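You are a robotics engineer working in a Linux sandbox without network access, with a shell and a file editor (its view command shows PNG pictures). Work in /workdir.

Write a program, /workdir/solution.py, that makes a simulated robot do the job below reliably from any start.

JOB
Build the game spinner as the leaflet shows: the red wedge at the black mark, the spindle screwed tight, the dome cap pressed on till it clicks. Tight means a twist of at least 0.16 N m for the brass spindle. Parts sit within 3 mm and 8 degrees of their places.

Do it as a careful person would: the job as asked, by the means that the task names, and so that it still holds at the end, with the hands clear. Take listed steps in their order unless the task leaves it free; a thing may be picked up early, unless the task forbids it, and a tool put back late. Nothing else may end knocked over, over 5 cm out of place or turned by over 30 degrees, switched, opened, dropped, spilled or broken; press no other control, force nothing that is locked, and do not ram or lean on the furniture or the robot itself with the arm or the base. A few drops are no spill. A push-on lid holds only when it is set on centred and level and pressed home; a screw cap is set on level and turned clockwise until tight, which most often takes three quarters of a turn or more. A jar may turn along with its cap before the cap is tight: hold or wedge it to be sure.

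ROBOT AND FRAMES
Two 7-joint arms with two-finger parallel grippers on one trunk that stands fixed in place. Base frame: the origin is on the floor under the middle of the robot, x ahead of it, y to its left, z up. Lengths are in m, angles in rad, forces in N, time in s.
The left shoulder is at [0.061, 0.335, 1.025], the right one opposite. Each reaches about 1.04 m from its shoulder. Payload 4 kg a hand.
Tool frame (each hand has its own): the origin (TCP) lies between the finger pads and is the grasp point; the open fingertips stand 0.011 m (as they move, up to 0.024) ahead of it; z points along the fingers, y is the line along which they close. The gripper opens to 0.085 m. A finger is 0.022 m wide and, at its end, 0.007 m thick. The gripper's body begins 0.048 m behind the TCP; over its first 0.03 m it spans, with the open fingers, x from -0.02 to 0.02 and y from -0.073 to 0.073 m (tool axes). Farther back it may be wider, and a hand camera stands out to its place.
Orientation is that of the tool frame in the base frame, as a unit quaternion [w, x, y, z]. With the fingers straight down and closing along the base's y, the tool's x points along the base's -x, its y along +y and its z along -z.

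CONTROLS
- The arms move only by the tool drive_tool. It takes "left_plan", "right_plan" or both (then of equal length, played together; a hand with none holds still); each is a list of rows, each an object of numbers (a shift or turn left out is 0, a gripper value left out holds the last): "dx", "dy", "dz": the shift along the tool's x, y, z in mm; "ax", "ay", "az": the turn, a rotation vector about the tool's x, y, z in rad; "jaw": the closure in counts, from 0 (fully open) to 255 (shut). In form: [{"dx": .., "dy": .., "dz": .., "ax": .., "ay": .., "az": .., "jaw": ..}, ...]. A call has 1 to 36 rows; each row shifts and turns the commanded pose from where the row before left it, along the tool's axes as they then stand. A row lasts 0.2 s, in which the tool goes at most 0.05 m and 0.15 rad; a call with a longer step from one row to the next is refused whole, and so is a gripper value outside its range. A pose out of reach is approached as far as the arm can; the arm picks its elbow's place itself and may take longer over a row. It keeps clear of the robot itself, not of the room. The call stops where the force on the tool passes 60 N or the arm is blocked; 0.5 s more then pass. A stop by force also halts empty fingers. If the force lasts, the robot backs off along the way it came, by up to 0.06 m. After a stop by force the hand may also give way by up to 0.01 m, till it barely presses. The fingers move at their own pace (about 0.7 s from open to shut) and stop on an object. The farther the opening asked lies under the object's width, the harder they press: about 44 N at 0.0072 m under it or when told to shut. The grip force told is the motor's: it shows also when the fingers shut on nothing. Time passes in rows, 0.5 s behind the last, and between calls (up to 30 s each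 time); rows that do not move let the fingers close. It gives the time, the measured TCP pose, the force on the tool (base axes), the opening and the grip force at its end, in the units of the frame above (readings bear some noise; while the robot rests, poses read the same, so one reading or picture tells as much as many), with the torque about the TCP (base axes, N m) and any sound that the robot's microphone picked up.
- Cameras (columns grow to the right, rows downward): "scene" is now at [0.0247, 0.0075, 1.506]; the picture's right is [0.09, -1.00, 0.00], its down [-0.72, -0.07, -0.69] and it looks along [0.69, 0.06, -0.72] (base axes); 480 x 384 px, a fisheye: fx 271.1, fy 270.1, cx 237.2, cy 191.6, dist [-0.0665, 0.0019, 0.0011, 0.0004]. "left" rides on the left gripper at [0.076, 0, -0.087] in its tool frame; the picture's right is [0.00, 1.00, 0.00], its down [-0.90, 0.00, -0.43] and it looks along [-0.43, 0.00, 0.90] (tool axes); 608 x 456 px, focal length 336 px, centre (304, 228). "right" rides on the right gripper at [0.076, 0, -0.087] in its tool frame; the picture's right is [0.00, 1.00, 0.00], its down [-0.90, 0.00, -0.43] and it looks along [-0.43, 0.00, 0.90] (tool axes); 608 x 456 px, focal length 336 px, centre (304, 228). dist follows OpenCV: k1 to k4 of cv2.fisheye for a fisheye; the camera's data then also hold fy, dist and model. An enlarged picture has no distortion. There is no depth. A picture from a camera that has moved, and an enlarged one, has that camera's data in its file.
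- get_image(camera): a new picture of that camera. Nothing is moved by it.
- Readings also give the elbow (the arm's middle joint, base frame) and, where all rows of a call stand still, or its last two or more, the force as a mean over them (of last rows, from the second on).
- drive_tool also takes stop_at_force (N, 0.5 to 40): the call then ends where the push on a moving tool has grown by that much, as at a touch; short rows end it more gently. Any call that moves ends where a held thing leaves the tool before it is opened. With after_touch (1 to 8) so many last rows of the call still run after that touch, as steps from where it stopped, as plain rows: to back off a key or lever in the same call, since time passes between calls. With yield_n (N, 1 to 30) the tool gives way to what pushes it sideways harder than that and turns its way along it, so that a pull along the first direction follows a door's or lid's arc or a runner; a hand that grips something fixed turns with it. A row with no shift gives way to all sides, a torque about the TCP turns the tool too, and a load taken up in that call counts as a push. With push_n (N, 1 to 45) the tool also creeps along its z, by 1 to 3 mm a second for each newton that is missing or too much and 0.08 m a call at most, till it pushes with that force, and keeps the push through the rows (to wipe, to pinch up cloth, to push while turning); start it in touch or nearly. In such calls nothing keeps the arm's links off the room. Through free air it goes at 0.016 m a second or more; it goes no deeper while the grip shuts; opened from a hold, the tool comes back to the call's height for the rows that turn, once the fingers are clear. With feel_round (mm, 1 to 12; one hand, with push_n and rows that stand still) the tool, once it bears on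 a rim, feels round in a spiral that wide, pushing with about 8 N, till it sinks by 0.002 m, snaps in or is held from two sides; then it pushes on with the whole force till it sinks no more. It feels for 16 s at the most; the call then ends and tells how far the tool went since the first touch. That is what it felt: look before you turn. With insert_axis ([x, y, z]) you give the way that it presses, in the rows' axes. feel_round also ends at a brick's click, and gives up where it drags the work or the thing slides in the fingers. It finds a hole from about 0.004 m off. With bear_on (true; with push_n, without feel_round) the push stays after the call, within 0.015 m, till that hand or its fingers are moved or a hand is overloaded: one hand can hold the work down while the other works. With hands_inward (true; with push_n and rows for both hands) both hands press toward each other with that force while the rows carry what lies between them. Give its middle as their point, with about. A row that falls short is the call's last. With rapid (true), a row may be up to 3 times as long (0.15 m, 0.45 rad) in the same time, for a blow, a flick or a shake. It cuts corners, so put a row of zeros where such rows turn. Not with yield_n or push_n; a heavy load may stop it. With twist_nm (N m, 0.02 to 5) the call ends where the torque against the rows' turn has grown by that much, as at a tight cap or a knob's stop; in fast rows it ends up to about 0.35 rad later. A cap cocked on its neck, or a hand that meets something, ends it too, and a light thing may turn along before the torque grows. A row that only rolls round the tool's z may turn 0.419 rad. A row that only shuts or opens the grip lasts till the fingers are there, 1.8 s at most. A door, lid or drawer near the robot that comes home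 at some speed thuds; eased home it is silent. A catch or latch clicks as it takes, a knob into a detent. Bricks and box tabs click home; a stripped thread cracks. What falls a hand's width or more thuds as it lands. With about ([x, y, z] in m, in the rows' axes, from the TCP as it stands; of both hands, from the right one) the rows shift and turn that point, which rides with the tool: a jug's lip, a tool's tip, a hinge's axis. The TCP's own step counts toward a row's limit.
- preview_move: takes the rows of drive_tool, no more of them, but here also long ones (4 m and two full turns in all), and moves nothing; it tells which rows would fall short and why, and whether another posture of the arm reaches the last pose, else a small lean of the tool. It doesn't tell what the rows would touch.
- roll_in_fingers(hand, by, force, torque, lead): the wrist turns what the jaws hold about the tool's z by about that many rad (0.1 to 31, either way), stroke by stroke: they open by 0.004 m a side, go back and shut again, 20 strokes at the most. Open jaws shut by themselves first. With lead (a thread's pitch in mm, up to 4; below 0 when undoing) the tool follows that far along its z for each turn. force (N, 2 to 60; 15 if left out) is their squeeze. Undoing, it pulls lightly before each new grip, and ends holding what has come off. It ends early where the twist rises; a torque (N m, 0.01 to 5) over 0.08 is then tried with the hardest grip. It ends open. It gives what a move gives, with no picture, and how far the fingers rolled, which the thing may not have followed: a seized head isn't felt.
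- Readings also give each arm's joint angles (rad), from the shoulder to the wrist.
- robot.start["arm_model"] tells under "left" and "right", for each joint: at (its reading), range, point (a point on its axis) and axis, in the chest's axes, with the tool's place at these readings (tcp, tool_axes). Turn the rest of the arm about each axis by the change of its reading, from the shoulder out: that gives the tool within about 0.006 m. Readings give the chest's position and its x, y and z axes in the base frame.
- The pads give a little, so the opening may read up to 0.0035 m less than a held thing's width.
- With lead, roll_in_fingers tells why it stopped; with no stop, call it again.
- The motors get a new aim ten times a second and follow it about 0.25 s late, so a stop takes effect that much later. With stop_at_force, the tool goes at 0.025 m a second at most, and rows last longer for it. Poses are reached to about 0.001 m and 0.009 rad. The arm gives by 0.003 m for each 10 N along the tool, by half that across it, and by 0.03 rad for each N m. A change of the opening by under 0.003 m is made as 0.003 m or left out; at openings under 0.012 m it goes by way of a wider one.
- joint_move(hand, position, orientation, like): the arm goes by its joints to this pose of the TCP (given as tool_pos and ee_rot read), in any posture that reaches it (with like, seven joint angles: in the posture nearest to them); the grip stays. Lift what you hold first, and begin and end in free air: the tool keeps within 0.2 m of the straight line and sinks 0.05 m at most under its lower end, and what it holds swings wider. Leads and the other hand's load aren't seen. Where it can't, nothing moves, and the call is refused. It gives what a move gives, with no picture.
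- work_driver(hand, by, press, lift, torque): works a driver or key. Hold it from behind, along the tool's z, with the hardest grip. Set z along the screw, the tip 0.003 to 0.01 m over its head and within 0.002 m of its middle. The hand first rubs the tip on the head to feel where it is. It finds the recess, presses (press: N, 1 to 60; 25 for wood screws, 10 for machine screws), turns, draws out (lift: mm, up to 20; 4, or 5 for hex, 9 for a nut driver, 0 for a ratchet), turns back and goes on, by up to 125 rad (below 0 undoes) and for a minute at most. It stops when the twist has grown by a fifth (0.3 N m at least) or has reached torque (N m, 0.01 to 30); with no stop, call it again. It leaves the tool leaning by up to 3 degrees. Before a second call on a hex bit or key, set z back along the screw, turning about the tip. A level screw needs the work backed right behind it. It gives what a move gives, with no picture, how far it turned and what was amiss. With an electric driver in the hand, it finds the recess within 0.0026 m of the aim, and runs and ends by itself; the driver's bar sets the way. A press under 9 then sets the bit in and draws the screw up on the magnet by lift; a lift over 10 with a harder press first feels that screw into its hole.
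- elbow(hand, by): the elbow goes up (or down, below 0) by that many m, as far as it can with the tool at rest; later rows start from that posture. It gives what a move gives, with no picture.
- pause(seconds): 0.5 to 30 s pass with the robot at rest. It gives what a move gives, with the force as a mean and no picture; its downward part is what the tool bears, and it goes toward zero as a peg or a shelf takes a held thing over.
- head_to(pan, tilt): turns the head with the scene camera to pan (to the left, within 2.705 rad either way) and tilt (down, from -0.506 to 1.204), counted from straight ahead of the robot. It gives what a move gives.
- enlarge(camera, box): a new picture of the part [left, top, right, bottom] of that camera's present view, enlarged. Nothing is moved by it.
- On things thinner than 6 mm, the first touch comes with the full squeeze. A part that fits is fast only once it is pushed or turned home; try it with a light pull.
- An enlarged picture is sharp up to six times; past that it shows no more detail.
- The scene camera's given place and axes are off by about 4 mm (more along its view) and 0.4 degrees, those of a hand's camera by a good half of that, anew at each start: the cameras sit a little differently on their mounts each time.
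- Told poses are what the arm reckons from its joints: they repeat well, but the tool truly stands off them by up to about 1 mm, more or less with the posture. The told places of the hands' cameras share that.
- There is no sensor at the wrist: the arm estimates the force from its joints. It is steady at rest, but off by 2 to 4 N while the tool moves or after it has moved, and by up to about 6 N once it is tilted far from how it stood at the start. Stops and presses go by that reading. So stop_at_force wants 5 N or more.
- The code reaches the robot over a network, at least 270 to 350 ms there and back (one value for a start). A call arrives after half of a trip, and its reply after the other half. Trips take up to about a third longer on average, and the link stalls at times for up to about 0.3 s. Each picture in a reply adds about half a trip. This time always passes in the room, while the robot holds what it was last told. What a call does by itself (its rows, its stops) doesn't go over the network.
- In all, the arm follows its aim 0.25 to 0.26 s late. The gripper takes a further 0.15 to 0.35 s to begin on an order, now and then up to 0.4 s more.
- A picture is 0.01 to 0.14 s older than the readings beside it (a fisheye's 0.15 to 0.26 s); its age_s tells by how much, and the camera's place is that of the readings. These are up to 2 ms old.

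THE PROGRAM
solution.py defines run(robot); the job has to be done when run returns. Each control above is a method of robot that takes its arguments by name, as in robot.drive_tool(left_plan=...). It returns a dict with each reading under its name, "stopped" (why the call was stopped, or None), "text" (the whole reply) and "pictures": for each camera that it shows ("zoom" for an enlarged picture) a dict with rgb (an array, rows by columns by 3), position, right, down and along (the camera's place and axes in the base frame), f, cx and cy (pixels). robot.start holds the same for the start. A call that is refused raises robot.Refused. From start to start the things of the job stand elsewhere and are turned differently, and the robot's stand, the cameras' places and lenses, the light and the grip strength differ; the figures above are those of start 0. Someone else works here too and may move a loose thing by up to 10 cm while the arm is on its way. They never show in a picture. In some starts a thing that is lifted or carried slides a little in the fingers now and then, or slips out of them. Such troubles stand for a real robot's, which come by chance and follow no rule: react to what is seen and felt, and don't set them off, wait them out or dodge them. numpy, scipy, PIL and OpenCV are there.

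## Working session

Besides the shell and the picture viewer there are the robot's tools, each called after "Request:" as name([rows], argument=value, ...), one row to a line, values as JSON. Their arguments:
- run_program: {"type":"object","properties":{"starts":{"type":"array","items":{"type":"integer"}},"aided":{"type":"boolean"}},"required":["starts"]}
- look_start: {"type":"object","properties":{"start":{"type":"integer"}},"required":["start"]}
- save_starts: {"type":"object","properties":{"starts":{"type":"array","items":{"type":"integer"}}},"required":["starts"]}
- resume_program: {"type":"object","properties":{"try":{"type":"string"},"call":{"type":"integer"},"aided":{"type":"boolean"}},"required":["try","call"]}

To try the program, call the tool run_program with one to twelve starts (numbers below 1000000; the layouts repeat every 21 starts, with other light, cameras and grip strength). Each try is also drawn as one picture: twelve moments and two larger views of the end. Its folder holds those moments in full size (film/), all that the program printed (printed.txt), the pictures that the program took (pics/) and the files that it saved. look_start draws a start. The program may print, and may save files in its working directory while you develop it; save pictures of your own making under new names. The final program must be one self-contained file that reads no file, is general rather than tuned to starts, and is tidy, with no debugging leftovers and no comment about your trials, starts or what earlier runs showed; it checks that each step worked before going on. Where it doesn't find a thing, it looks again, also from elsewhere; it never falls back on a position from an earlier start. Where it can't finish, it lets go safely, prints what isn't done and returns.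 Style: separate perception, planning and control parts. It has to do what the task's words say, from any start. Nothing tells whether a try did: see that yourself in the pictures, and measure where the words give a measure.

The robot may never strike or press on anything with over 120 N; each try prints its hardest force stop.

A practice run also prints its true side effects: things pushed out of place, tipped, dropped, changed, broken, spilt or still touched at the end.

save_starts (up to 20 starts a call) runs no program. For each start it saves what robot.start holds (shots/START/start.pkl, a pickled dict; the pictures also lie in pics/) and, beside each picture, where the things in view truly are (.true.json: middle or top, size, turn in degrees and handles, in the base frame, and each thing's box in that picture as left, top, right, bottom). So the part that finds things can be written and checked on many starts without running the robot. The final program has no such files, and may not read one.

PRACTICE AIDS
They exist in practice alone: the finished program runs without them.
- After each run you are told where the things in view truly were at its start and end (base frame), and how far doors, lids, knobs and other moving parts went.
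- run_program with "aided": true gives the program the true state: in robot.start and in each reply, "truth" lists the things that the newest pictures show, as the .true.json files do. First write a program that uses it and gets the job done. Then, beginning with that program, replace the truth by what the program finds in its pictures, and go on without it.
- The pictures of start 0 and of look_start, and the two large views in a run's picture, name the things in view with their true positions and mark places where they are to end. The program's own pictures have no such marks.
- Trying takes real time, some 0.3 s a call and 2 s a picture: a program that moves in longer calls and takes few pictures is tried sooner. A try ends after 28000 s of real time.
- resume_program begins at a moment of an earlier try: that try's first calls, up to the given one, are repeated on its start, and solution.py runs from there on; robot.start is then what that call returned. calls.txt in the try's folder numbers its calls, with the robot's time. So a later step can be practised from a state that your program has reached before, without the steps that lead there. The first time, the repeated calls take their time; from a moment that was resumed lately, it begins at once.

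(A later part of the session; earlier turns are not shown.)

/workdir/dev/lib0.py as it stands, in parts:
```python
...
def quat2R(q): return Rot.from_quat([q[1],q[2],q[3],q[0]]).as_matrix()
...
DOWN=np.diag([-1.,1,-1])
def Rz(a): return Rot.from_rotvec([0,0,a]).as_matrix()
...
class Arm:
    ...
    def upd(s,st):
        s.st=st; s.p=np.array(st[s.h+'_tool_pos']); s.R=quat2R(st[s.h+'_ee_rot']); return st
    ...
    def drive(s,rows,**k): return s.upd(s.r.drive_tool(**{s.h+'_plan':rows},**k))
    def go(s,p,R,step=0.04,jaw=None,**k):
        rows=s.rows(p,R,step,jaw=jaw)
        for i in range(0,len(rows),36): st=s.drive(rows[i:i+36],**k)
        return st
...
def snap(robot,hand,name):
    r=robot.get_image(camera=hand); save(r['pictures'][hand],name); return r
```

View /workdir/dev/m.png

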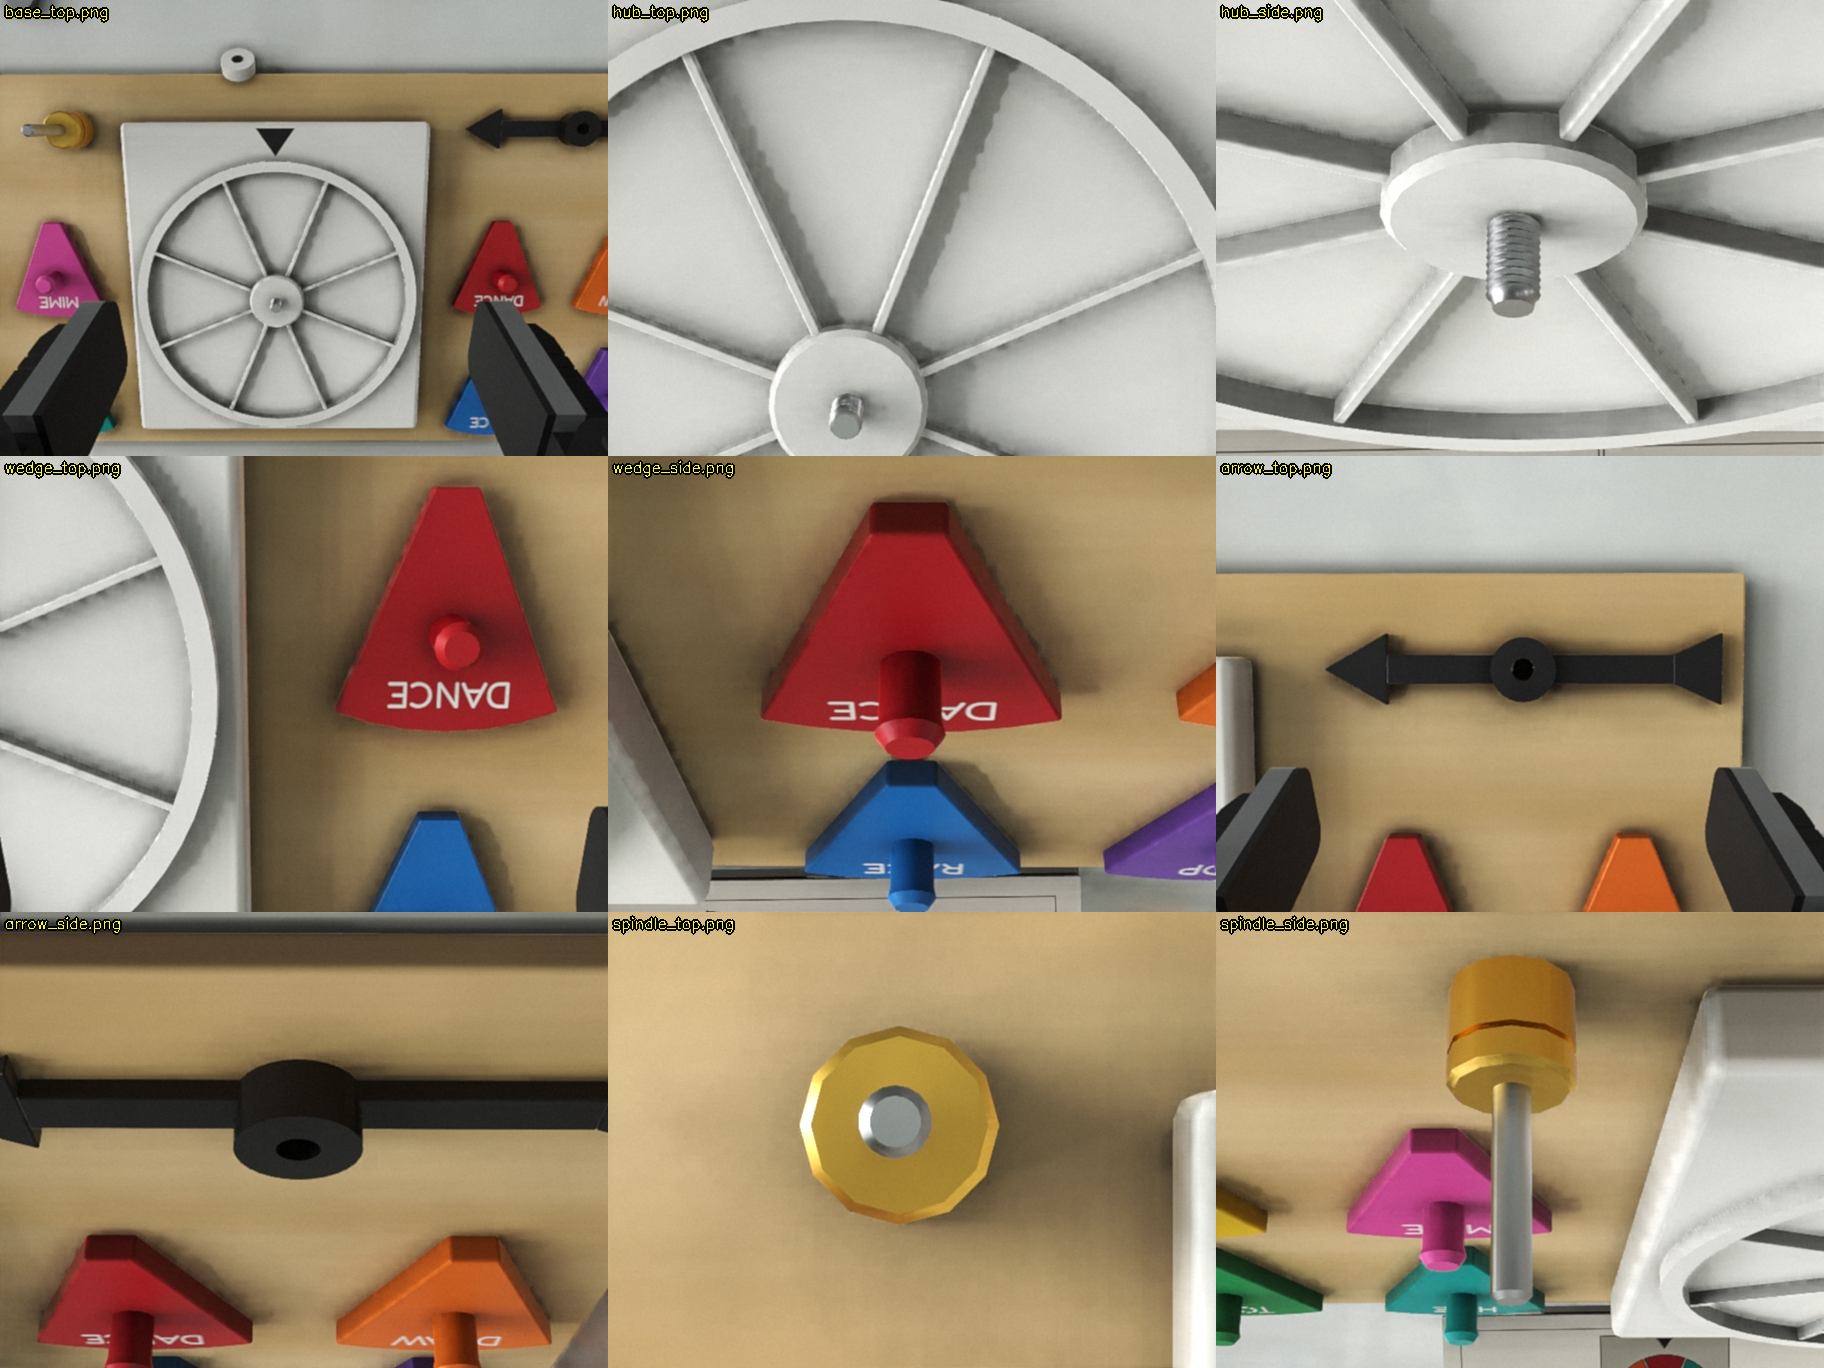

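View /workdir/dev/m2.png

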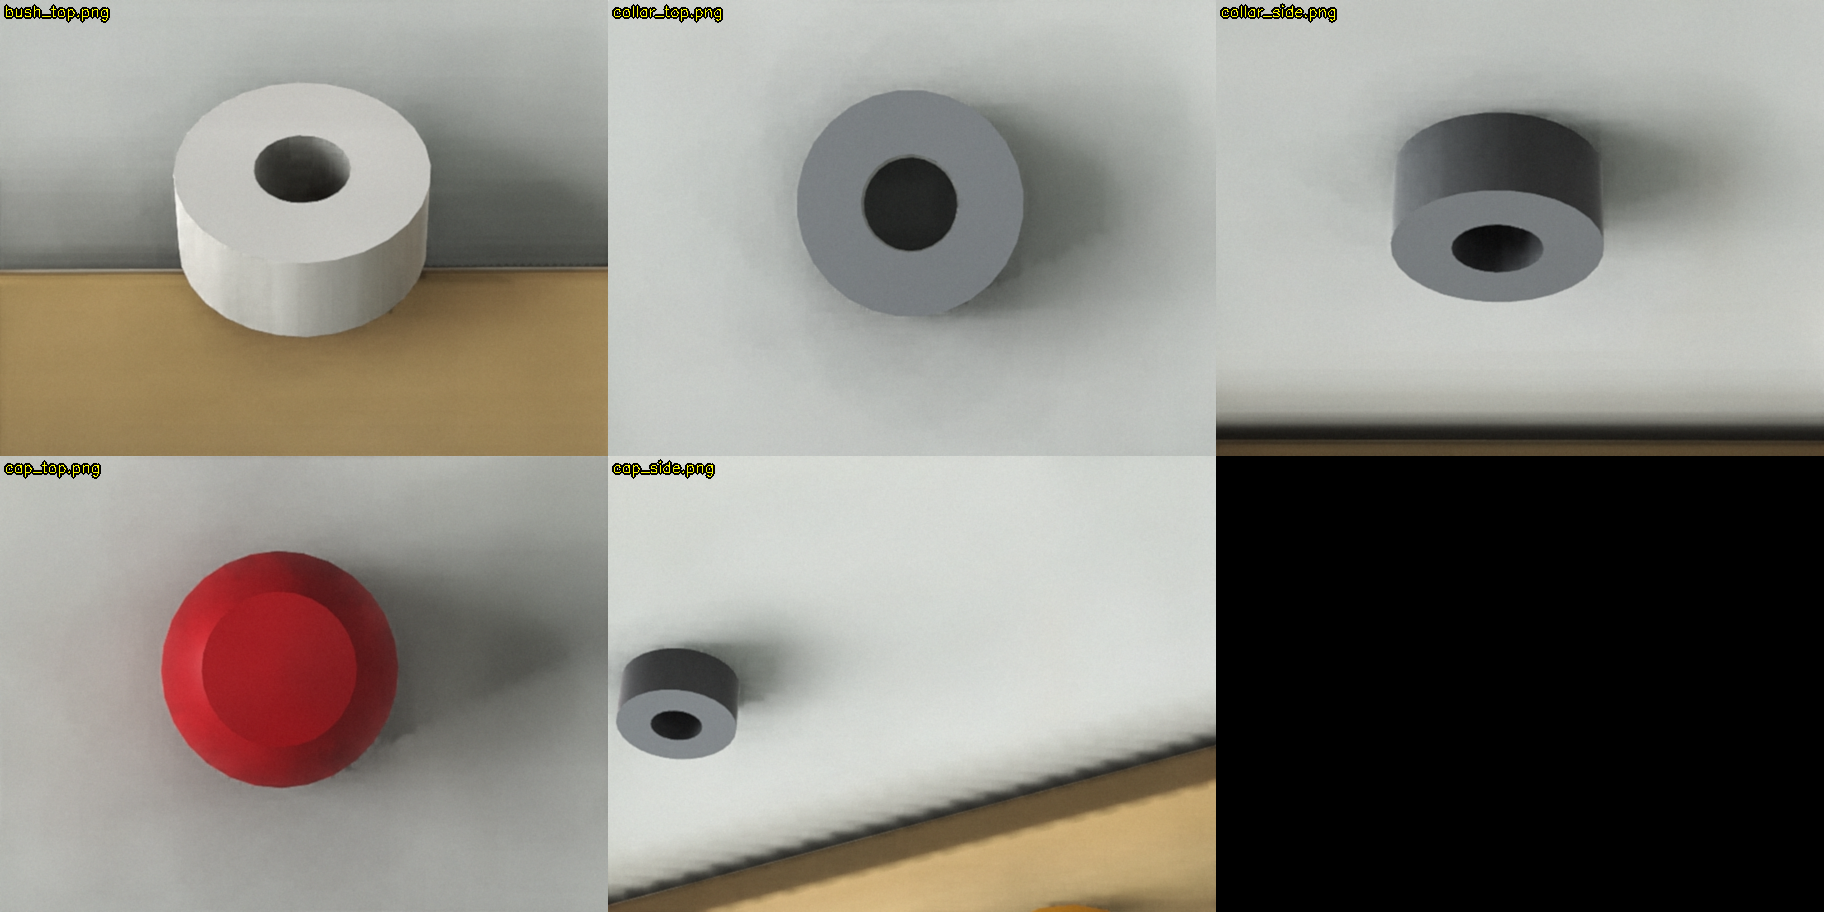

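```bash
cd /workdir; cat dev/lib0.py > solution.py; cat >> solution.py <<'E'
def run(robot):
    L=Arm(robot,'left',robot.start)
    np.set_printoptions(precision=2,suppress=True,linewidth=200)
    def rep(tag,p,R):
        print(tag,'t',L.st['time'],'err mm',(L.p-p)*1000,'mrad',Rot.from_matrix(L.R@R.T).as_rotvec()*1000,'q',L.st['left_joint angles'],'F',L.st['left_ft_force'],L.st['left_wrist_torque'],L.st['stopped'])
    for p,yaw in (([0.705,0.37,0.87],-0.5),([0.45,0.2,0.82],-1.57)):
        p=np.array(p);R=Rz(yaw)@DOWN
        L.go(p,R); rep('go',p,R)
        for i in range(2):
            L.drive([{'dx':0}]); rep('zero',p,R)
        for i in range(4):
            L.go(p,R); rep('corr',p,R)
        for d in (0.2,0.2,0.2,0.2,-0.2,-0.2,-0.2,-0.2,0.5,0.5,-0.5,-0.5):
            L.drive([{'dx':d}]); rep('dx %g'%d,p,R)
    for j in (0,50,100,130,160,180,200,220,255,0):
        st=L.drive([{'jaw':j}]); print(j,st['time'],st['left_opening'],st['left_grasp_force'])
    p=np.array([0.42,0.45,0.80]);R=Rz(-0.5)@DOWN
    for j in (0,100,160,200,255):
        L.go(p,R,jaw=j); L.drive([{'jaw':j}]); rep('pre',p,R)
        st=L.go(p-[0,0,0.05],R,step=0.003,stop_at_force=5); rep('touch %d'%j,p,R); print(L.p, st['left_opening'])
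        st=L.upd(robot.pause(seconds=0.5)); rep('pause',p,R)
    print(st['text'])
    L.go(p+[0,0,0.05],R,jaw=0)
    print(robot.preview_move(left_plan=[{'dx':-400}])['text'])
    print(robot.preview_move(left_plan=[{'dx':-40}]))
    p=np.array([0.705,0.37,0.88])
    for yaw in np.arange(0,-6.3,-0.785):
        R=Rz(yaw)@DOWN; L.go(p,R); rep('yaw %.2f'%yaw,p,R); print(L.st['left_elbow'])
        snap(robot,'left','cal%d'%round(-yaw/0.785))
E
```

```text
(no output)
```

Request:
run_program(starts=[1])

```text
start 1: the program ran to its end; ended at 122 s after 89 calls; force stops 0; side effects: none; picture: runs/005_start1/film.png
truly, at the start (base frame, m): spinner base middle [0.595, 0.37, 0.783], turned -90.0 degrees; red game wedge middle [0.587, 0.542, 0.774], turned -90.0 degrees; teal game wedge middle [0.692, 0.198, 0.774], turned -90.0 degrees; yellow game wedge middle [0.587, 0.102, 0.774], turned -90.0 degrees; purple game wedge middle [0.692, 0.638, 0.774], turned -90.0 degrees; green game wedge middle [0.692, 0.102, 0.774], turned -90.0 degrees; pink game wedge middle [0.587, 0.198, 0.774], turned -90.0 degrees; blue game wedge middle [0.692, 0.542, 0.774], turned -90.0 degrees; orange game wedge middle [0.587, 0.638, 0.774], turned -90.0 degrees; nylon bush middle [0.408, 0.431, 0.755], turned 105.0 degrees; spinner arrow middle [0.48, 0.592, 0.767], turned -90.0 degrees; top collar middle [0.291, 0.363, 0.754], turned 122.0 degrees; brass spindle middle [0.322, 0.399, 0.763], turned -158.0 degrees; dome cap middle [0.33, 0.266, 0.76], turned -139.0 degrees; spinner board middle [0.59, 0.37, 0.755], turned -90.0 degrees
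truly, at the end (base frame, m): spinner base middle [0.595, 0.37, 0.783], turned -90.0 degrees; red game wedge middle [0.587, 0.542, 0.774], turned -90.0 degrees; teal game wedge middle [0.692, 0.198, 0.774], turned -90.0 degrees; yellow game wedge middle [0.587, 0.102, 0.774], turned -90.0 degrees; purple game wedge middle [0.692, 0.638, 0.774], turned -90.0 degrees; green game wedge middle [0.692, 0.102, 0.774], turned -90.0 degrees; pink game wedge middle [0.587, 0.198, 0.774], turned -90.0 degrees; blue game wedge middle [0.692, 0.542, 0.774], turned -90.0 degrees; orange game wedge middle [0.587, 0.638, 0.774], turned -90.0 degrees; spinner arrow middle [0.48, 0.592, 0.767], turned -90.0 degrees; top collar middle [0.291, 0.363, 0.754], turned 122.0 degrees; brass spindle middle [0.322, 0.399, 0.763], turned -158.0 degrees; dome cap middle [0.33, 0.266, 0.76], turned -139.0 degrees; spinner leaflet middle [0.857, 0.406, 0.883], turned -89.0 degrees; spinner board middle [0.59, 0.37, 0.755], turned -90.0 degrees
.7, 0.1, 2.0]
left_mean force: [0.7, 0.15, 2.06]
left_wrist_torque: [0.05, -0.05, -0.01]
left_opening: 0.0
left_grasp_force: 21.9
left_joint angles: [-0.086, 0.634, 0.325, 2.086, -0.403, 0.483, -1.927]
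left_elbow: [0.3089, 0.3571, 1.3631]
right_tool_pos: [0.3749, 0.027, 1.0814]
right_ee_rot: [0.001, 0.0, 1.0, 0.001]
right_ft_force: [0.1, 0.4, -0.8]
right_mean force: [0.14, 0.37, -0.86]
right_wrist_torque: [-0.13, -0.02, -0.05]
right_opening: 0.0853
right_grasp_force: 0.0
right_joint angles: [0.85, 0.394, 0.009, 1.248, -0.003, 1.497, 2.3]
right_elbow: [0.171, -0.212, 1.413]
chest position: [0.0001, 0.0001, 1.0249]
chest axes: [[1.0, 0.0, 0.0], [0.0, 1.0, 0.0], [0.0, 0.0, 1.0]]
head pan, tilt: [0.482, 0.883]
every row is in reach
{'stopped': None, 'text': 'every row is in reach', 'every row is in reach': '', 'pictures': {}}
yaw 0.00 t 99.7 err mm [-0.5  0.1 -2.8] mrad [0. 6. 6.] q [0.133, 0.986, 0.539, 0.887, -0.45, 1.37, -2.862] F [0.4, 0.0, 0.6] [0.09, -0.13, -0.05] None
[0.411, 0.2889, 1.254]
yaw -0.79 t 102.4 err mm [0.  0.5 1. ] mrad [-0.77 -1.85 -3.5 ] q [0.079, 0.958, 0.384, 0.892, -0.321, 1.337, -2.128] F [0.9, -0.7, 1.6] [0.06, 0.01, -0.05] None
[0.4051, 0.3079, 1.2649]
yaw -1.57 t 105.1 err mm [ 0.2 -0.1 -0.6] mrad [ 0.   0.  -0.8] q [0.021, 0.953, 0.227, 0.883, -0.19, 1.323, -1.412] F [2.2, -0.3, 0.1] [-0.12, 0.26, -0.06] None
[0.4039, 0.3279, 1.2671]
yaw -2.35 t 107.8 err mm [ 0.8 -0.5  0.6] mrad [ 3.69  1.53 -0.7 ] q [-0.035, 0.951, 0.07, 0.873, -0.054, 1.319, -0.696] F [0.8, -0.1, 0.7] [-0.06, -0.05, -0.07] None
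[0.4021, 0.347, 1.269]
yaw -3.14 t 110.4 err mm [-0.3  0.8  0.2] mrad [ 0.   -2.    0.41] q [-0.099, 0.951, -0.093, 0.881, 0.077, 1.309, 0.024] F [1.1, -1.1, 0.5] [0.15, 0.03, -0.09] None
[0.4, 0.369, 1.27]
yaw -3.93 t 113.1 err mm [-0.2 -0.9 -0.3] mrad [-3.7   1.53  1.98] q [-0.155, 0.969, -0.25, 0.869, 0.208, 1.325, 0.742] F [1.1, 0.1, 1.2] [-0.03, 0.14, 0.1] None
[0.4007, 0.3891, 1.2651]
yaw -4.71 t 115.7 err mm [0.7 0.  0.6] mrad [-2.83 -0.   -0.98] q [-0.208, 0.988, -0.401, 0.862, 0.339, 1.342, 1.468] F [1.2, -0.8, 0.7] [0.3, 0.23, -0.22] None
[0.4009, 0.4079, 1.259]
yaw -5.50 t 118.4 err mm [-0.3 -0.4 -0.8] mrad [ 0.77 -1.85 -2.29] q [-0.255, 1.011, -0.546, 0.869, 0.468, 1.36, 2.192] F [0.6, -0.8, 0.3] [0.06, 0.04, 0.05] None
[0.4008, 0.4259, 1.2509]
yaw -6.28 t 121.2 err mm [0.  0.2 0.3] mrad [2.   0.   0.81] q [-0.304, 1.047, -0.717, 0.859, 0.618, 1.403, 2.911] F [1.4, -0.5, 1.2] [0.04, 0.11, -0.19] None
[0.4042, 0.445, 1.2391]
```

```bash
cd /workdir; head -92 runs/005_start1/printed.txt | cut -c1-210
```

```text
go t 3.1 err mm [-0.2  0.3  0. ] mrad [-2.43 -1.44 -1.11] q [0.077, 0.969, 0.375, 0.906, -0.319, 1.314, -2.414] F [-0.1, 2.0, -1.6] [-0.22, -0.16, -0.08] None
zero t 4.2 err mm [0.2 0.1 1. ] mrad [-2.93 -3.38  0.83] q [0.077, 0.967, 0.375, 0.906, -0.321, 1.314, -2.416] F [0.8, 2.1, -0.8] [-0.22, -0.03, -0.14] None
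zero t 5.2 err mm [0.1 0.1 0.8] mrad [-2.93 -3.38  0.83] q [0.077, 0.967, 0.375, 0.906, -0.321, 1.314, -2.416] F [0.8, 2.0, -0.8] [-0.2, -0.04, -0.14] None
corr t 6.3 err mm [ 0.1  0.1 -0.5] mrad [4.37 0.95 0.83] q [0.08, 0.972, 0.379, 0.901, -0.316, 1.318, -2.421] F [0.9, 0.5, 0.1] [-0.02, 0.05, -0.25] None
corr t 7.4 err mm [ 0.1  0.1 -0.2] mrad [4.37 0.95 0.83] q [0.08, 0.972, 0.379, 0.901, -0.316, 1.318, -2.421] F [1.0, 0.7, 0.1] [-0.04, 0.07, -0.25] None
corr t 8.5 err mm [0.  0.2 1.1] mrad [-2.43 -1.44  0.83] q [0.077, 0.967, 0.375, 0.906, -0.321, 1.314, -2.414] F [1.6, -0.2, 0.7] [-0.07, 0.19, -0.25] None
corr t 9.6 err mm [-0.8 -0.2  0. ] mrad [-2.43 -1.44  0.83] q [0.079, 0.965, 0.375, 0.915, -0.321, 1.309, -2.414] F [2.5, 0.2, 0.0] [-0.09, 0.27, -0.13] None
dx 0.2 t 10.8 err mm [-0.8 -0.1  0. ] mrad [-2.43 -1.44  0.83] q [0.077, 0.965, 0.375, 0.915, -0.321, 1.309, -2.414] F [2.6, 0.1, 0.0] [-0.08, 0.26, -0.13] None
dx 0.2 t 11.8 err mm [-0.8 -0.1  0. ] mrad [-2.43 -1.44  0.83] q [0.077, 0.965, 0.375, 0.915, -0.321, 1.309, -2.414] F [2.5, 0.2, -0.1] [-0.09, 0.25, -0.12] None
dx 0.2 t 12.9 err mm [-0.8 -0.1  0. ] mrad [-2.43 -1.44  0.83] q [0.077, 0.965, 0.375, 0.915, -0.321, 1.309, -2.414] F [2.3, 0.2, 0.0] [-0.08, 0.23, -0.13] None
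dx 0.2 t 14.0 err mm [-0.8 -0.1  0. ] mrad [-2.43 -1.44  0.83] q [0.077, 0.965, 0.375, 0.915, -0.321, 1.309, -2.414] F [2.5, 0.0, 0.0] [-0.07, 0.25, -0.13] None
dx -0.2 t 15.2 err mm [-0.8 -0.1  0. ] mrad [-2.43 -1.44  0.83] q [0.077, 0.965, 0.375, 0.915, -0.321, 1.309, -2.414] F [2.5, 0.1, 0.0] [-0.08, 0.27, -0.14] None
dx -0.2 t 16.3 err mm [-0.8 -0.1  0. ] mrad [-2.43 -1.44  0.83] q [0.077, 0.965, 0.375, 0.915, -0.321, 1.309, -2.414] F [2.5, 0.3, 0.1] [-0.1, 0.26, -0.13] None
dx -0.2 t 17.4 err mm [-0.8 -0.1  0. ] mrad [-2.43 -1.44  0.83] q [0.077, 0.965, 0.375, 0.915, -0.321, 1.309, -2.414] F [2.6, 0.2, 0.1] [-0.09, 0.28, -0.13] None
dx -0.2 t 18.5 err mm [-0.8 -0.1  0. ] mrad [-2.43 -1.44  0.83] q [0.077, 0.965, 0.375, 0.915, -0.321, 1.309, -2.414] F [2.4, 0.2, 0.1] [-0.09, 0.25, -0.13] None
dx 0.5 t 19.5 err mm [-0.8 -0.1  0. ] mrad [-2.43 -1.44  0.83] q [0.077, 0.965, 0.375, 0.915, -0.321, 1.309, -2.414] F [2.5, 0.2, 0.0] [-0.08, 0.25, -0.14] None
dx 0.5 t 20.7 err mm [-0.8 -0.1  0. ] mrad [-2.43 -1.44  0.83] q [0.077, 0.965, 0.375, 0.915, -0.321, 1.309, -2.414] F [2.5, 0.3, 0.0] [-0.1, 0.26, -0.14] None
dx -0.5 t 21.8 err mm [-0.8 -0.1  0. ] mrad [-2.43 -1.44  0.83] q [0.077, 0.965, 0.375, 0.915, -0.321, 1.309, -2.414] F [2.5, 0.1, 0.2] [-0.08, 0.26, -0.13] None
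dx -0.5 t 22.8 err mm [-0.8 -0.1  0. ] mrad [-2.43 -1.44  0.83] q [0.077, 0.965, 0.375, 0.915, -0.321, 1.309, -2.414] F [2.7, 0.3, 0.1] [-0.1, 0.28, -0.13] None
go t 25.5 err mm [-0.4  0.1  0.5] mrad [-1.41  1.41 -7.86] q [0.384, 0.557, 0.094, 1.944, -0.086, 0.644, -1.799] F [2.4, 1.1, 1.3] [0.02, 0.08, -0.14] None
zero t 26.5 err mm [0.1 0.5 0.2] mrad [-1.42  4.24 -3.63] q [0.38, 0.559, 0.093, 1.943, -0.087, 0.646, -1.799] F [2.6, 0.8, 1.4] [0.07, 0.07, -0.15] None
zero t 27.6 err mm [0.1 0.5 0.3] mrad [-1.42  4.24 -3.63] q [0.38, 0.559, 0.093, 1.943, -0.087, 0.646, -1.799] F [2.6, 0.9, 1.4] [0.06, 0.08, -0.15] None
corr t 28.7 err mm [0.1 0.5 0.2] mrad [-1.42  4.24 -3.63] q [0.38, 0.559, 0.093, 1.943, -0.087, 0.646, -1.799] F [2.5, 0.7, 1.4] [0.09, 0.06, -0.15] None
corr t 29.8 err mm [-0.3 -0.7  0.4] mrad [ 1.42 -4.24  4.86] q [0.394, 0.555, 0.101, 1.95, -0.084, 0.637, -1.817] F [1.0, 0.9, 1.0] [-0.09, -0.04, -0.06] None
corr t 30.9 err mm [ 0.1  0.6 -1.4] mrad [ 1.42 -4.24  4.86] q [0.391, 0.559, 0.101, 1.95, -0.086, 0.634, -1.812] F [0.1, -0.6, 1.2] [0.2, -0.23, -0.07] None
corr t 32.0 err mm [ 0.1 -0.4  0.8] mrad [-1.42  4.24 -3.63] q [0.384, 0.559, 0.094, 1.941, -0.087, 0.649, -1.801] F [1.0, -0.3, 0.6] [0.16, 0.05, -0.11] None
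dx 0.2 t 33.1 err mm [ 0.1 -0.4  0.8] mrad [-1.42  4.24 -3.63] q [0.384, 0.559, 0.094, 1.941, -0.087, 0.649, -1.801] F [1.1, -0.3, 0.5] [0.15, 0.05, -0.12] None
dx 0.2 t 34.2 err mm [-0.3  0.7  0.6] mrad [-1.42  4.24 -3.63] q [0.382, 0.557, 0.094, 1.944, -0.087, 0.648, -1.799] F [-0.5, -0.2, 1.2] [0.18, -0.19, -0.11] None
dx 0.2 t 35.3 err mm [-0.3  0.6  0.6] mrad [-1.42  4.24 -3.63] q [0.382, 0.557, 0.094, 1.944, -0.087, 0.648, -1.799] F [-0.6, -0.3, 1.3] [0.21, -0.22, -0.11] None
dx 0.2 t 36.4 err mm [-0.3  0.6  0.6] mrad [-1.42  4.24 -3.63] q [0.382, 0.557, 0.094, 1.944, -0.087, 0.648, -1.799] F [-0.4, -0.1, 1.3] [0.18, -0.19, -0.1] None
dx -0.2 t 37.5 err mm [-0.3  0.6  0.6] mrad [-1.42  4.24 -3.63] q [0.382, 0.557, 0.094, 1.944, -0.087, 0.648, -1.799] F [-0.6, -0.2, 1.2] [0.19, -0.21, -0.1] None
dx -0.2 t 38.6 err mm [-0.3  0.6  0.6] mrad [-1.42  4.24 -3.63] q [0.382, 0.557, 0.094, 1.944, -0.087, 0.648, -1.799] F [-0.6, -0.3, 1.3] [0.21, -0.21, -0.1] None
dx -0.2 t 39.6 err mm [-0.3  0.6  0.6] mrad [-1.42  4.24 -3.63] q [0.382, 0.557, 0.094, 1.944, -0.087, 0.648, -1.799] F [-0.5, -0.2, 1.1] [0.19, -0.19, -0.11] None
dx -0.2 t 40.8 err mm [ 0.3 -0.4  0.5] mrad [-1.42  4.24 -3.63] q [0.384, 0.559, 0.094, 1.941, -0.087, 0.649, -1.801] F [0.8, 0.1, 1.3] [0.18, 0.12, -0.04] None
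dx 0.5 t 41.9 err mm [-0.5  0.8  0.6] mrad [-1.42  4.24 -3.63] q [0.382, 0.557, 0.094, 1.944, -0.087, 0.648, -1.798] F [1.6, 0.1, -1.2] [0.12, 0.1, -0.07] None
dx 0.5 t 43.0 err mm [-0.5  0.7  0.6] mrad [-1.42  4.24 -3.63] q [0.382, 0.557, 0.094, 1.944, -0.087, 0.648, -1.799] F [1.7, 0.0, -1.2] [0.13, 0.1, -0.08] None
dx -0.5 t 44.0 err mm [-0.5  0.7  0.6] mrad [-1.42  4.24 -3.63] q [0.382, 0.557, 0.094, 1.944, -0.087, 0.648, -1.799] F [1.6, 0.0, -1.2] [0.14, 0.1, -0.08] None
dx -0.5 t 45.2 err mm [ 0.  -0.3  0.7] mrad [-1.42  4.24 -3.63] q [0.384, 0.559, 0.094, 1.941, -0.087, 0.649, -1.799] F [0.6, -0.2, 0.8] [0.08, -0.01, -0.07] None
0 46.3 0.0853 0.1
50 47.8 0.0684 0.1
100 49.5 0.0525 0.1
130 51.0 0.0412 0.0
160 52.4 0.0313 0.0
180 53.9 0.0252 0.0
200 55.2 0.0183 0.0
220 56.5 0.0113 0.1
255 57.9 0.0 21.9
0 59.8 0.0853 0.1
pre t 63.4 err mm [ 0.4  0.  -0.3] mrad [-3.88  0.99 -7.42] q [-0.089, 0.571, 0.33, 2.066, -0.342, 0.559, -1.972] F [0.0, -0.5, -0.3] [0.06, -0.18, -0.13] None
touch 0 t 66.8 err mm [  0.8   0.9 -28.6] mrad [-1.94  0.49  2.76] q [-0.117, 0.637, 0.293, 2.082, -0.387, 0.475, -1.941] F [0.3, -0.4, 0.8] [-0.08, -0.09, -0.01] stopped in row 12 (left hand): the force on the
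[0.42 0.45 0.77] 0.0853
pause t 68.2 err mm [  0.8   0.9 -28.6] mrad [-1.94  0.49  2.76] q [-0.117, 0.637, 0.293, 2.082, -0.387, 0.476, -1.941] F [0.7, -0.1, 0.3] [-0.06, -0.11, -0.02] None
pre t 70.9 err mm [-0.5 -1.   0.1] mrad [-1.94  0.49  2.76] q [-0.075, 0.569, 0.342, 2.072, -0.353, 0.557, -1.974] F [1.5, 0.2, -1.0] [0.03, 0.13, -0.04] None
touch 100 t 73.5 err mm [  0.1   0.6 -18.6] mrad [-1.94  0.49  2.76] q [-0.099, 0.613, 0.316, 2.082, -0.382, 0.503, -1.944] F [0.0, 0.0, 1.4] [0.05, -0.18, -0.01] stopped in row 8 (left hand): the force on the 
[0.42 0.45 0.78] 0.0525
pause t 74.9 err mm [  0.2   0.5 -18.6] mrad [-1.94  0.49  2.76] q [-0.099, 0.613, 0.316, 2.08, -0.382, 0.503, -1.944] F [0.1, 0.2, 1.2] [0.05, -0.18, -0.01] None
pre t 77.6 err mm [-0.5 -0.7  0.1] mrad [10.19 -0.54 -5.48] q [-0.059, 0.569, 0.354, 2.079, -0.351, 0.546, -1.972] F [-0.2, -0.4, 1.0] [-0.12, -0.21, -0.18] None
touch 160 t 80.0 err mm [ -0.5  -0.8 -16.1] mrad [ 0.95 -4.37 -7.42] q [-0.093, 0.606, 0.321, 2.089, -0.384, 0.499, -1.937] F [1.0, -0.3, 0.6] [0.09, 0.13, 0.0] stopped in row 7 (left hand): the force on the to
[0.42 0.45 0.78] 0.0313
pause t 81.5 err mm [ -0.4  -0.8 -16. ] mrad [ 0.95 -4.37 -7.42] q [-0.093, 0.604, 0.321, 2.087, -0.384, 0.499, -1.937] F [0.9, -0.3, 0.5] [0.09, 0.12, -0.01] None
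pre t 84.1 err mm [-0.1 -0.3  0. ] mrad [4.87 2.89 4.7 ] q [-0.058, 0.572, 0.361, 2.072, -0.358, 0.559, -1.974] F [0.9, 1.3, -0.1] [-0.11, 0.06, -0.18] None
touch 200 t 86.5 err mm [  0.3  -0.1 -15.9] mrad [-2.43 -1.44  4.7 ] q [-0.089, 0.609, 0.328, 2.08, -0.391, 0.511, -1.941] F [1.0, -0.4, 3.2] [0.07, 0.05, -0.22] stopped in row 8 (left hand): the force on the t
[0.42 0.45 0.78] 0.0183
pause t 87.9 err mm [  0.2  -0.2 -16. ] mrad [-2.43 -1.44  7.13] q [-0.089, 0.609, 0.328, 2.08, -0.391, 0.511, -1.941] F [1.1, -0.7, 1.6] [0.1, 0.06, -0.2] None
pre t 90.6 err mm [0.2 0.1 0. ] mrad [-2.43 -1.44 -3.05] q [-0.07, 0.572, 0.354, 2.072, -0.367, 0.559, -1.951] F [0.5, -1.0, -1.6] [0.06, 0.03, -0.27] None
touch 255 t 93.8 err mm [ -0.1  -0.2 -26. ] mrad [ 4.86  2.88 -3.05] q [-0.086, 0.634, 0.325, 2.086, -0.403, 0.483, -1.927] F [0.5, 0.3, 2.5] [0.04, -0.07, -0.01] stopped in row 11 (left hand): the force on the
[0.42 0.45 0.77] 0.0
pause t 95.2 err mm [ -0.1  -0.1 -26. ] mrad [ 4.86  2.88 -3.05] q [-0.086, 0.634, 0.325, 2.086, -0.403, 0.483, -1.927] F [0.7, 0.1, 2.0] [0.05, -0.05, -0.01] None
time: 95.2
left_tool_pos: [0.4199, 0.4499, 0.774]
left_ee_rot: [-0.002, 0.249, 0.969, 0.002]
left_ft_force: [0.7, 0.1, 2.0]
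left_mean force: [0.7, 0.15, 2.06]
left_wrist_torque: [0.05, -0.05, -0.01]
left_opening: 0.0
left_grasp_force: 21.9
left_joint angles: [-0.086, 0.634, 0.325, 2.086, -0.403, 0.483, -1.927]
left_elbow: [0.3089, 0.3571, 1.3631]
right_tool_pos: [0.3749, 0.027, 1.0814]
right_ee_rot: [0.001, 0.0, 1.0, 0.001]
right_ft_force: [0.1, 0.4, -0.8]
right_mean force: [0.14, 0.37, -0.86]
right_wrist_torque: [-0.13, -0.02, -0.05]
right_opening: 0.0853
right_grasp_force: 0.0
right_joint angles: [0.85, 0.394, 0.009, 1.248, -0.003, 1.497, 2.3]
right_elbow: [0.171, -0.212, 1.413]
chest position: [0.0001, 0.0001, 1.0249]
chest axes: [[1.0, 0.0, 0.0], [0.0, 1.0, 0.0], [0.0, 0.0, 1.0]]
head pan, tilt: [0.482, 0.883]
every row is in reach
{'stopped': None, 'text': 'every row is in reach', 'every row is in reach': '', 'pictures': {}}
```

View /workdir/runs/005_start1/film.png

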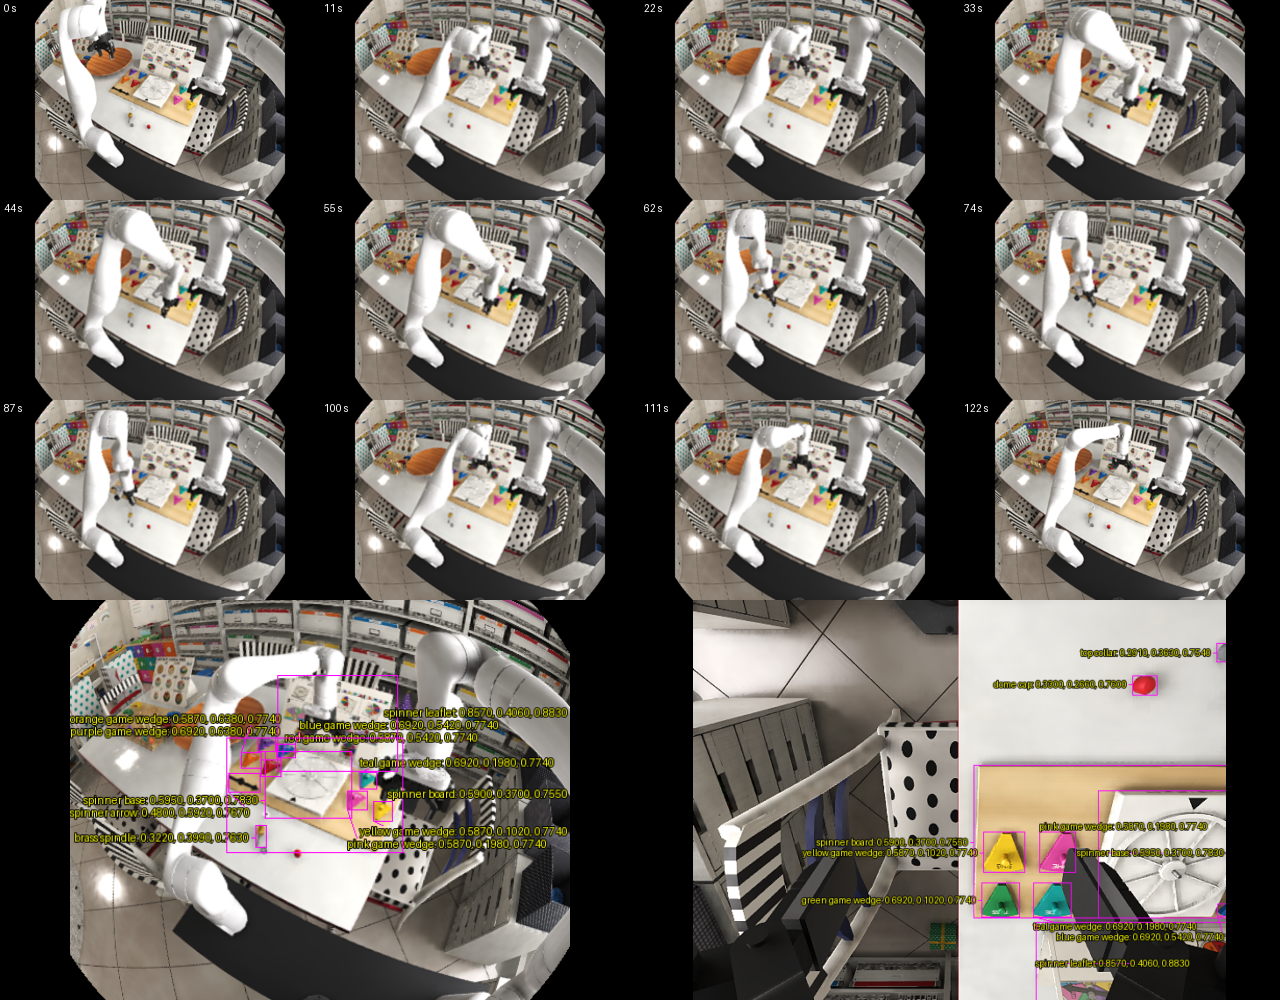

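```bash
cd /workdir; cat dev/lib0.py > solution.py; cat >> solution.py <<'E'
def run(robot):
    L=Arm(robot,'left',robot.start)
    np.set_printoptions(precision=1,suppress=True,linewidth=200)
    def rep(tag,p,R):
        print(tag,'err mm',(L.p-p)*1000,'mrad',Rot.from_matrix(L.R@R.T).as_rotvec()*1000,L.st['left_ee_rot'],'F',L.st['left_ft_force'])
    p=np.array([0.605,0.37,0.87]);R=Rz(-np.pi/2)@DOWN
    L.go(p,R); rep('go',p,R)
    for key,d,n in (('dx',0.25,16),('dy',0.25,16),('dz',0.25,16),('ax',0.002,14),('az',0.002,14)):
        for i in range(n):
            L.drive([{key:d}]); rep('%s %.3f'%(key,d*(i+1)),p,R)
        L.drive([{key:-d*n}]); rep('back',p,R)
    p=np.array([0.42,0.56,0.80]);R=Rz(-0.5)@DOWN
    L.go(p+[0,0,0.07],R)
    for j in (0,100,160,200,255):
        L.go(p,R,jaw=j); L.drive([{'jaw':j}])
        st=L.go(p-[0,0,0.05],R,step=0.002,stop_at_force=5); print('touch',j,st['left_tool_pos'], st['left_opening'],st['left_ft_force'],st['stopped'])
E
python3 - <<'E'
import pickle,numpy as np,sys
sys.path.insert(0,'/workdir/dev')
from lib0 import *
np.set_printoptions(precision=4,suppress=True,linewidth=200)
for s in range(0,12):
    st=pickle.load(open(f'/workdir/shots/{s}/start.pkl','rb'))
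    for h in('left',):
        pic=st['pictures'][h]; R=quat2R(st[h+'_ee_rot']); p=np.array(st[h+'_tool_pos'])
        C=np.array([pic['right'],pic['down'],pic['along']]).T
        Rt=C@np.array([[0,1,0],[-np.cos(CA),0,-np.sin(CA)],[-np.sin(CA),0,np.cos(CA)]])
        print(s,h,Rt.T@(pic['position']-p),R.T@pic['along'],R.T@pic['right'],pic['f'],pic['cx'],pic['cy'],pic['rgb'].shape, st['pictures']['scene']['f'])
E
```

```text
0 left [ 0.0761 -0.     -0.0864] [-0.43   -0.0016  0.9028] [-0.0003  1.      0.0017] 336.1 304.0 228.0 (456, 608, 3) 271.1
1 left [ 0.0763  0.0004 -0.0865] [-0.4309  0.0001  0.9025] [0.0009 1.     0.0002] 336.1 304.0 228.0 (456, 608, 3) 271.1
2 left [ 0.0759 -0.0001 -0.0865] [-0.4308  0.0001  0.9024] [0.0009 1.     0.0004] 336.1 304.0 228.0 (456, 608, 3) 271.1
3 left [ 0.076  -0.0001 -0.0865] [-0.4296 -0.0011  0.903 ] [0.0002 1.     0.0014] 336.1 304.0 228.0 (456, 608, 3) 271.1
4 left [ 0.0753  0.0005 -0.0867] [-0.4308  0.0001  0.9025] [0.0002 1.     0.0001] 336.1 304.0 228.0 (456, 608, 3) 271.1
5 left [ 0.0761 -0.0003 -0.0862] [-0.4305  0.0013  0.9026] [ 0.0002  1.     -0.0014] 336.1 304.0 228.0 (456, 608, 3) 271.1
6 left [ 0.0762 -0.0002 -0.0861] [-0.4309 -0.0001  0.9024] [0.0015 1.     0.0009] 336.1 304.0 228.0 (456, 608, 3) 271.1
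7 left [ 0.0761 -0.0001 -0.0869] [-0.4314 -0.0011  0.9022] [-0.0013  1.      0.0006] 336.1 304.0 228.0 (456, 608, 3) 271.1
8 left [ 0.0755  0.0003 -0.0863] [-0.4298 -0.0003  0.903 ] [0.0011 1.     0.0009] 336.1 304.0 228.0 (456, 608, 3) 271.1
9 left [ 0.0754 -0.0007 -0.0862] [-0.4302 -0.0014  0.9027] [-0.0015  1.      0.0009] 336.1 304.0 228.0 (456, 608, 3) 271.1
10 left [ 0.0754  0.0001 -0.0864] [-0.4299  0.0001  0.9029] [-0.001   1.     -0.0007] 336.1 304.0 228.0 (456, 608, 3) 271.1
11 left [ 0.0754 -0.0007 -0.0865] [-0.4295 -0.0019  0.9031] [-0.0023  1.      0.0009] 336.1 304.0 228.0 (456, 608, 3) 271.1
```

Request:
run_program(starts=[1])

```text
start 1: the program ran to its end; ended at 126 s after 98 calls; force stops 0; side effects: none; picture: runs/006_start1/film.png
truly, at the start (base frame, m): spinner base middle [0.595, 0.37, 0.783], turned -90.0 degrees; red game wedge middle [0.587, 0.542, 0.774], turned -90.0 degrees; teal game wedge middle [0.692, 0.198, 0.774], turned -90.0 degrees; yellow game wedge middle [0.587, 0.102, 0.774], turned -90.0 degrees; purple game wedge middle [0.692, 0.638, 0.774], turned -90.0 degrees; green game wedge middle [0.692, 0.102, 0.774], turned -90.0 degrees; pink game wedge middle [0.587, 0.198, 0.774], turned -90.0 degrees; blue game wedge middle [0.692, 0.542, 0.774], turned -90.0 degrees; orange game wedge middle [0.587, 0.638, 0.774], turned -90.0 degrees; nylon bush middle [0.408, 0.431, 0.755], turned 105.0 degrees; spinner arrow middle [0.48, 0.592, 0.767], turned -90.0 degrees; top collar middle [0.291, 0.363, 0.754], turned 122.0 degrees; brass spindle middle [0.322, 0.399, 0.763], turned -158.0 degrees; dome cap middle [0.33, 0.266, 0.76], turned -139.0 degrees; spinner board middle [0.59, 0.37,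 0.755], turned -90.0 degrees
truly, at the end (base frame, m): spinner base middle [0.595, 0.37, 0.783], turned -90.0 degrees; red game wedge middle [0.587, 0.542, 0.774], turned -90.0 degrees; teal game wedge middle [0.692, 0.198, 0.774], turned -90.0 degrees; yellow game wedge middle [0.587, 0.102, 0.774], turned -90.0 degrees; purple game wedge middle [0.692, 0.638, 0.774], turned -90.0 degrees; green game wedge middle [0.692, 0.102, 0.774], turned -90.0 degrees; pink game wedge middle [0.587, 0.198, 0.774], turned -90.0 degrees; blue game wedge middle [0.692, 0.542, 0.774], turned -90.0 degrees; orange game wedge middle [0.587, 0.638, 0.774], turned -90.0 degrees; nylon bush middle [0.408, 0.431, 0.755], turned 105.0 degrees; spinner arrow middle [0.48, 0.592, 0.767], turned -90.0 degrees; top collar middle [0.291, 0.363, 0.754], turned 122.0 degrees; brass spindle middle [0.322, 0.399, 0.763], turned -158.0 degrees; dome cap middle [0.33, 0.266, 0.76], turned -139.0 degrees; spinner board middle [0.59, 0.37, 0.755], turned -90.0 degrees; striped chair middle [0.215, 0.719, 0.445], turned 91.0 degrees
7, 0.707, -0.002] F [-0.2, -0.3, 0.6]
az 0.006 err mm [-0.9 -0.7  1.3] mrad [-4.2  1.4 -0. ] [0.001, 0.707, 0.707, -0.002] F [-0.2, -0.1, 0.4]
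az 0.008 err mm [-0.3 -1.2  1. ] mrad [-1.4 -1.4 -5.7] [0.001, 0.709, 0.705, 0.0] F [-0.4, -0.2, 0.8]
az 0.010 err mm [-0.3 -1.1  0.9] mrad [-1.4 -1.4 -5.7] [0.001, 0.709, 0.705, 0.0] F [-0.2, -0.2, 1.0]
az 0.012 err mm [-0.3 -1.1  0.9] mrad [-1.4 -1.4 -5.7] [0.001, 0.709, 0.705, 0.0] F [-0.3, -0.1, 1.0]
az 0.014 err mm [-0.3 -1.   0.9] mrad [  0.   -2.8 -15.5] [0.001, 0.713, 0.702, 0.001] F [-1.1, -1.0, 1.0]
az 0.016 err mm [-0.3 -1.1  0.9] mrad [  0.   -2.8 -15.5] [0.001, 0.713, 0.702, 0.001] F [-1.3, -0.9, 1.0]
az 0.018 err mm [-0.3 -1.1  0.9] mrad [  0.   -2.8 -15.5] [0.001, 0.713, 0.702, 0.001] F [-1.1, -1.0, 1.0]
az 0.020 err mm [-0.3 -1.1  0.9] mrad [  0.   -2.8 -15.5] [0.001, 0.713, 0.702, 0.001] F [-1.2, -1.0, 0.9]
az 0.022 err mm [-0.3 -1.1  0.9] mrad [  0.   -2.8 -25.5] [0.001, 0.716, 0.698, 0.001] F [-0.9, -1.1, 0.9]
az 0.024 err mm [-0.3 -1.1  0.9] mrad [  0.   -2.8 -25.5] [0.001, 0.716, 0.698, 0.001] F [-1.1, -1.3, 0.9]
az 0.026 err mm [-0.3 -1.1  0.9] mrad [  0.   -2.8 -25.5] [0.001, 0.716, 0.698, 0.001] F [-1.0, -1.1, 0.7]
az 0.028 err mm [-0.3 -1.1  0.9] mrad [  0.   -2.8 -25.5] [0.001, 0.716, 0.698, 0.001] F [-1.2, -1.2, 0.8]
back err mm [-0.7 -0.4  1.1] mrad [ 0.  -2.8  2.8] [0.001, 0.706, 0.708, 0.001] F [1.6, -0.6, 0.6]
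touch 0 [0.421, 0.5599, 0.7716] 0.0853 [0.6, 1.6, 1.1] stopped in row 17 (left hand): the force on the tool changed by as much as was asked; the commanded pose now lies on the row's line, as far along as the tool got
touch 100 [0.4195, 0.5598, 0.7814] 0.0525 [1.5, -0.6, 3.1] stopped in row 13 (left hand): the force on the tool changed by as much as was asked; the commanded pose now lies on the row's line, as far along as the tool got
touch 160 [0.4202, 0.561, 0.7863] 0.0325 [1.1, 0.5, 0.3] stopped in row 8 (left hand): the force on the tool changed by as much as was asked; the commanded pose now lies on the row's line, as far along as the tool got
touch 200 [0.4203, 0.5596, 0.7742] 0.0183 [0.3, -0.8, 2.2] stopped in row 16 (left hand): the force on the tool changed by as much as was asked; the commanded pose now lies on the row's line, as far along as the tool got
touch 255 [0.4192, 0.5598, 0.7738] 0.0 [-0.3, -0.2, 3.0] stopped in row 15 (left hand): the force on the tool changed by as much as was asked; the commanded pose now lies on the row's line, as far along as the tool got
```

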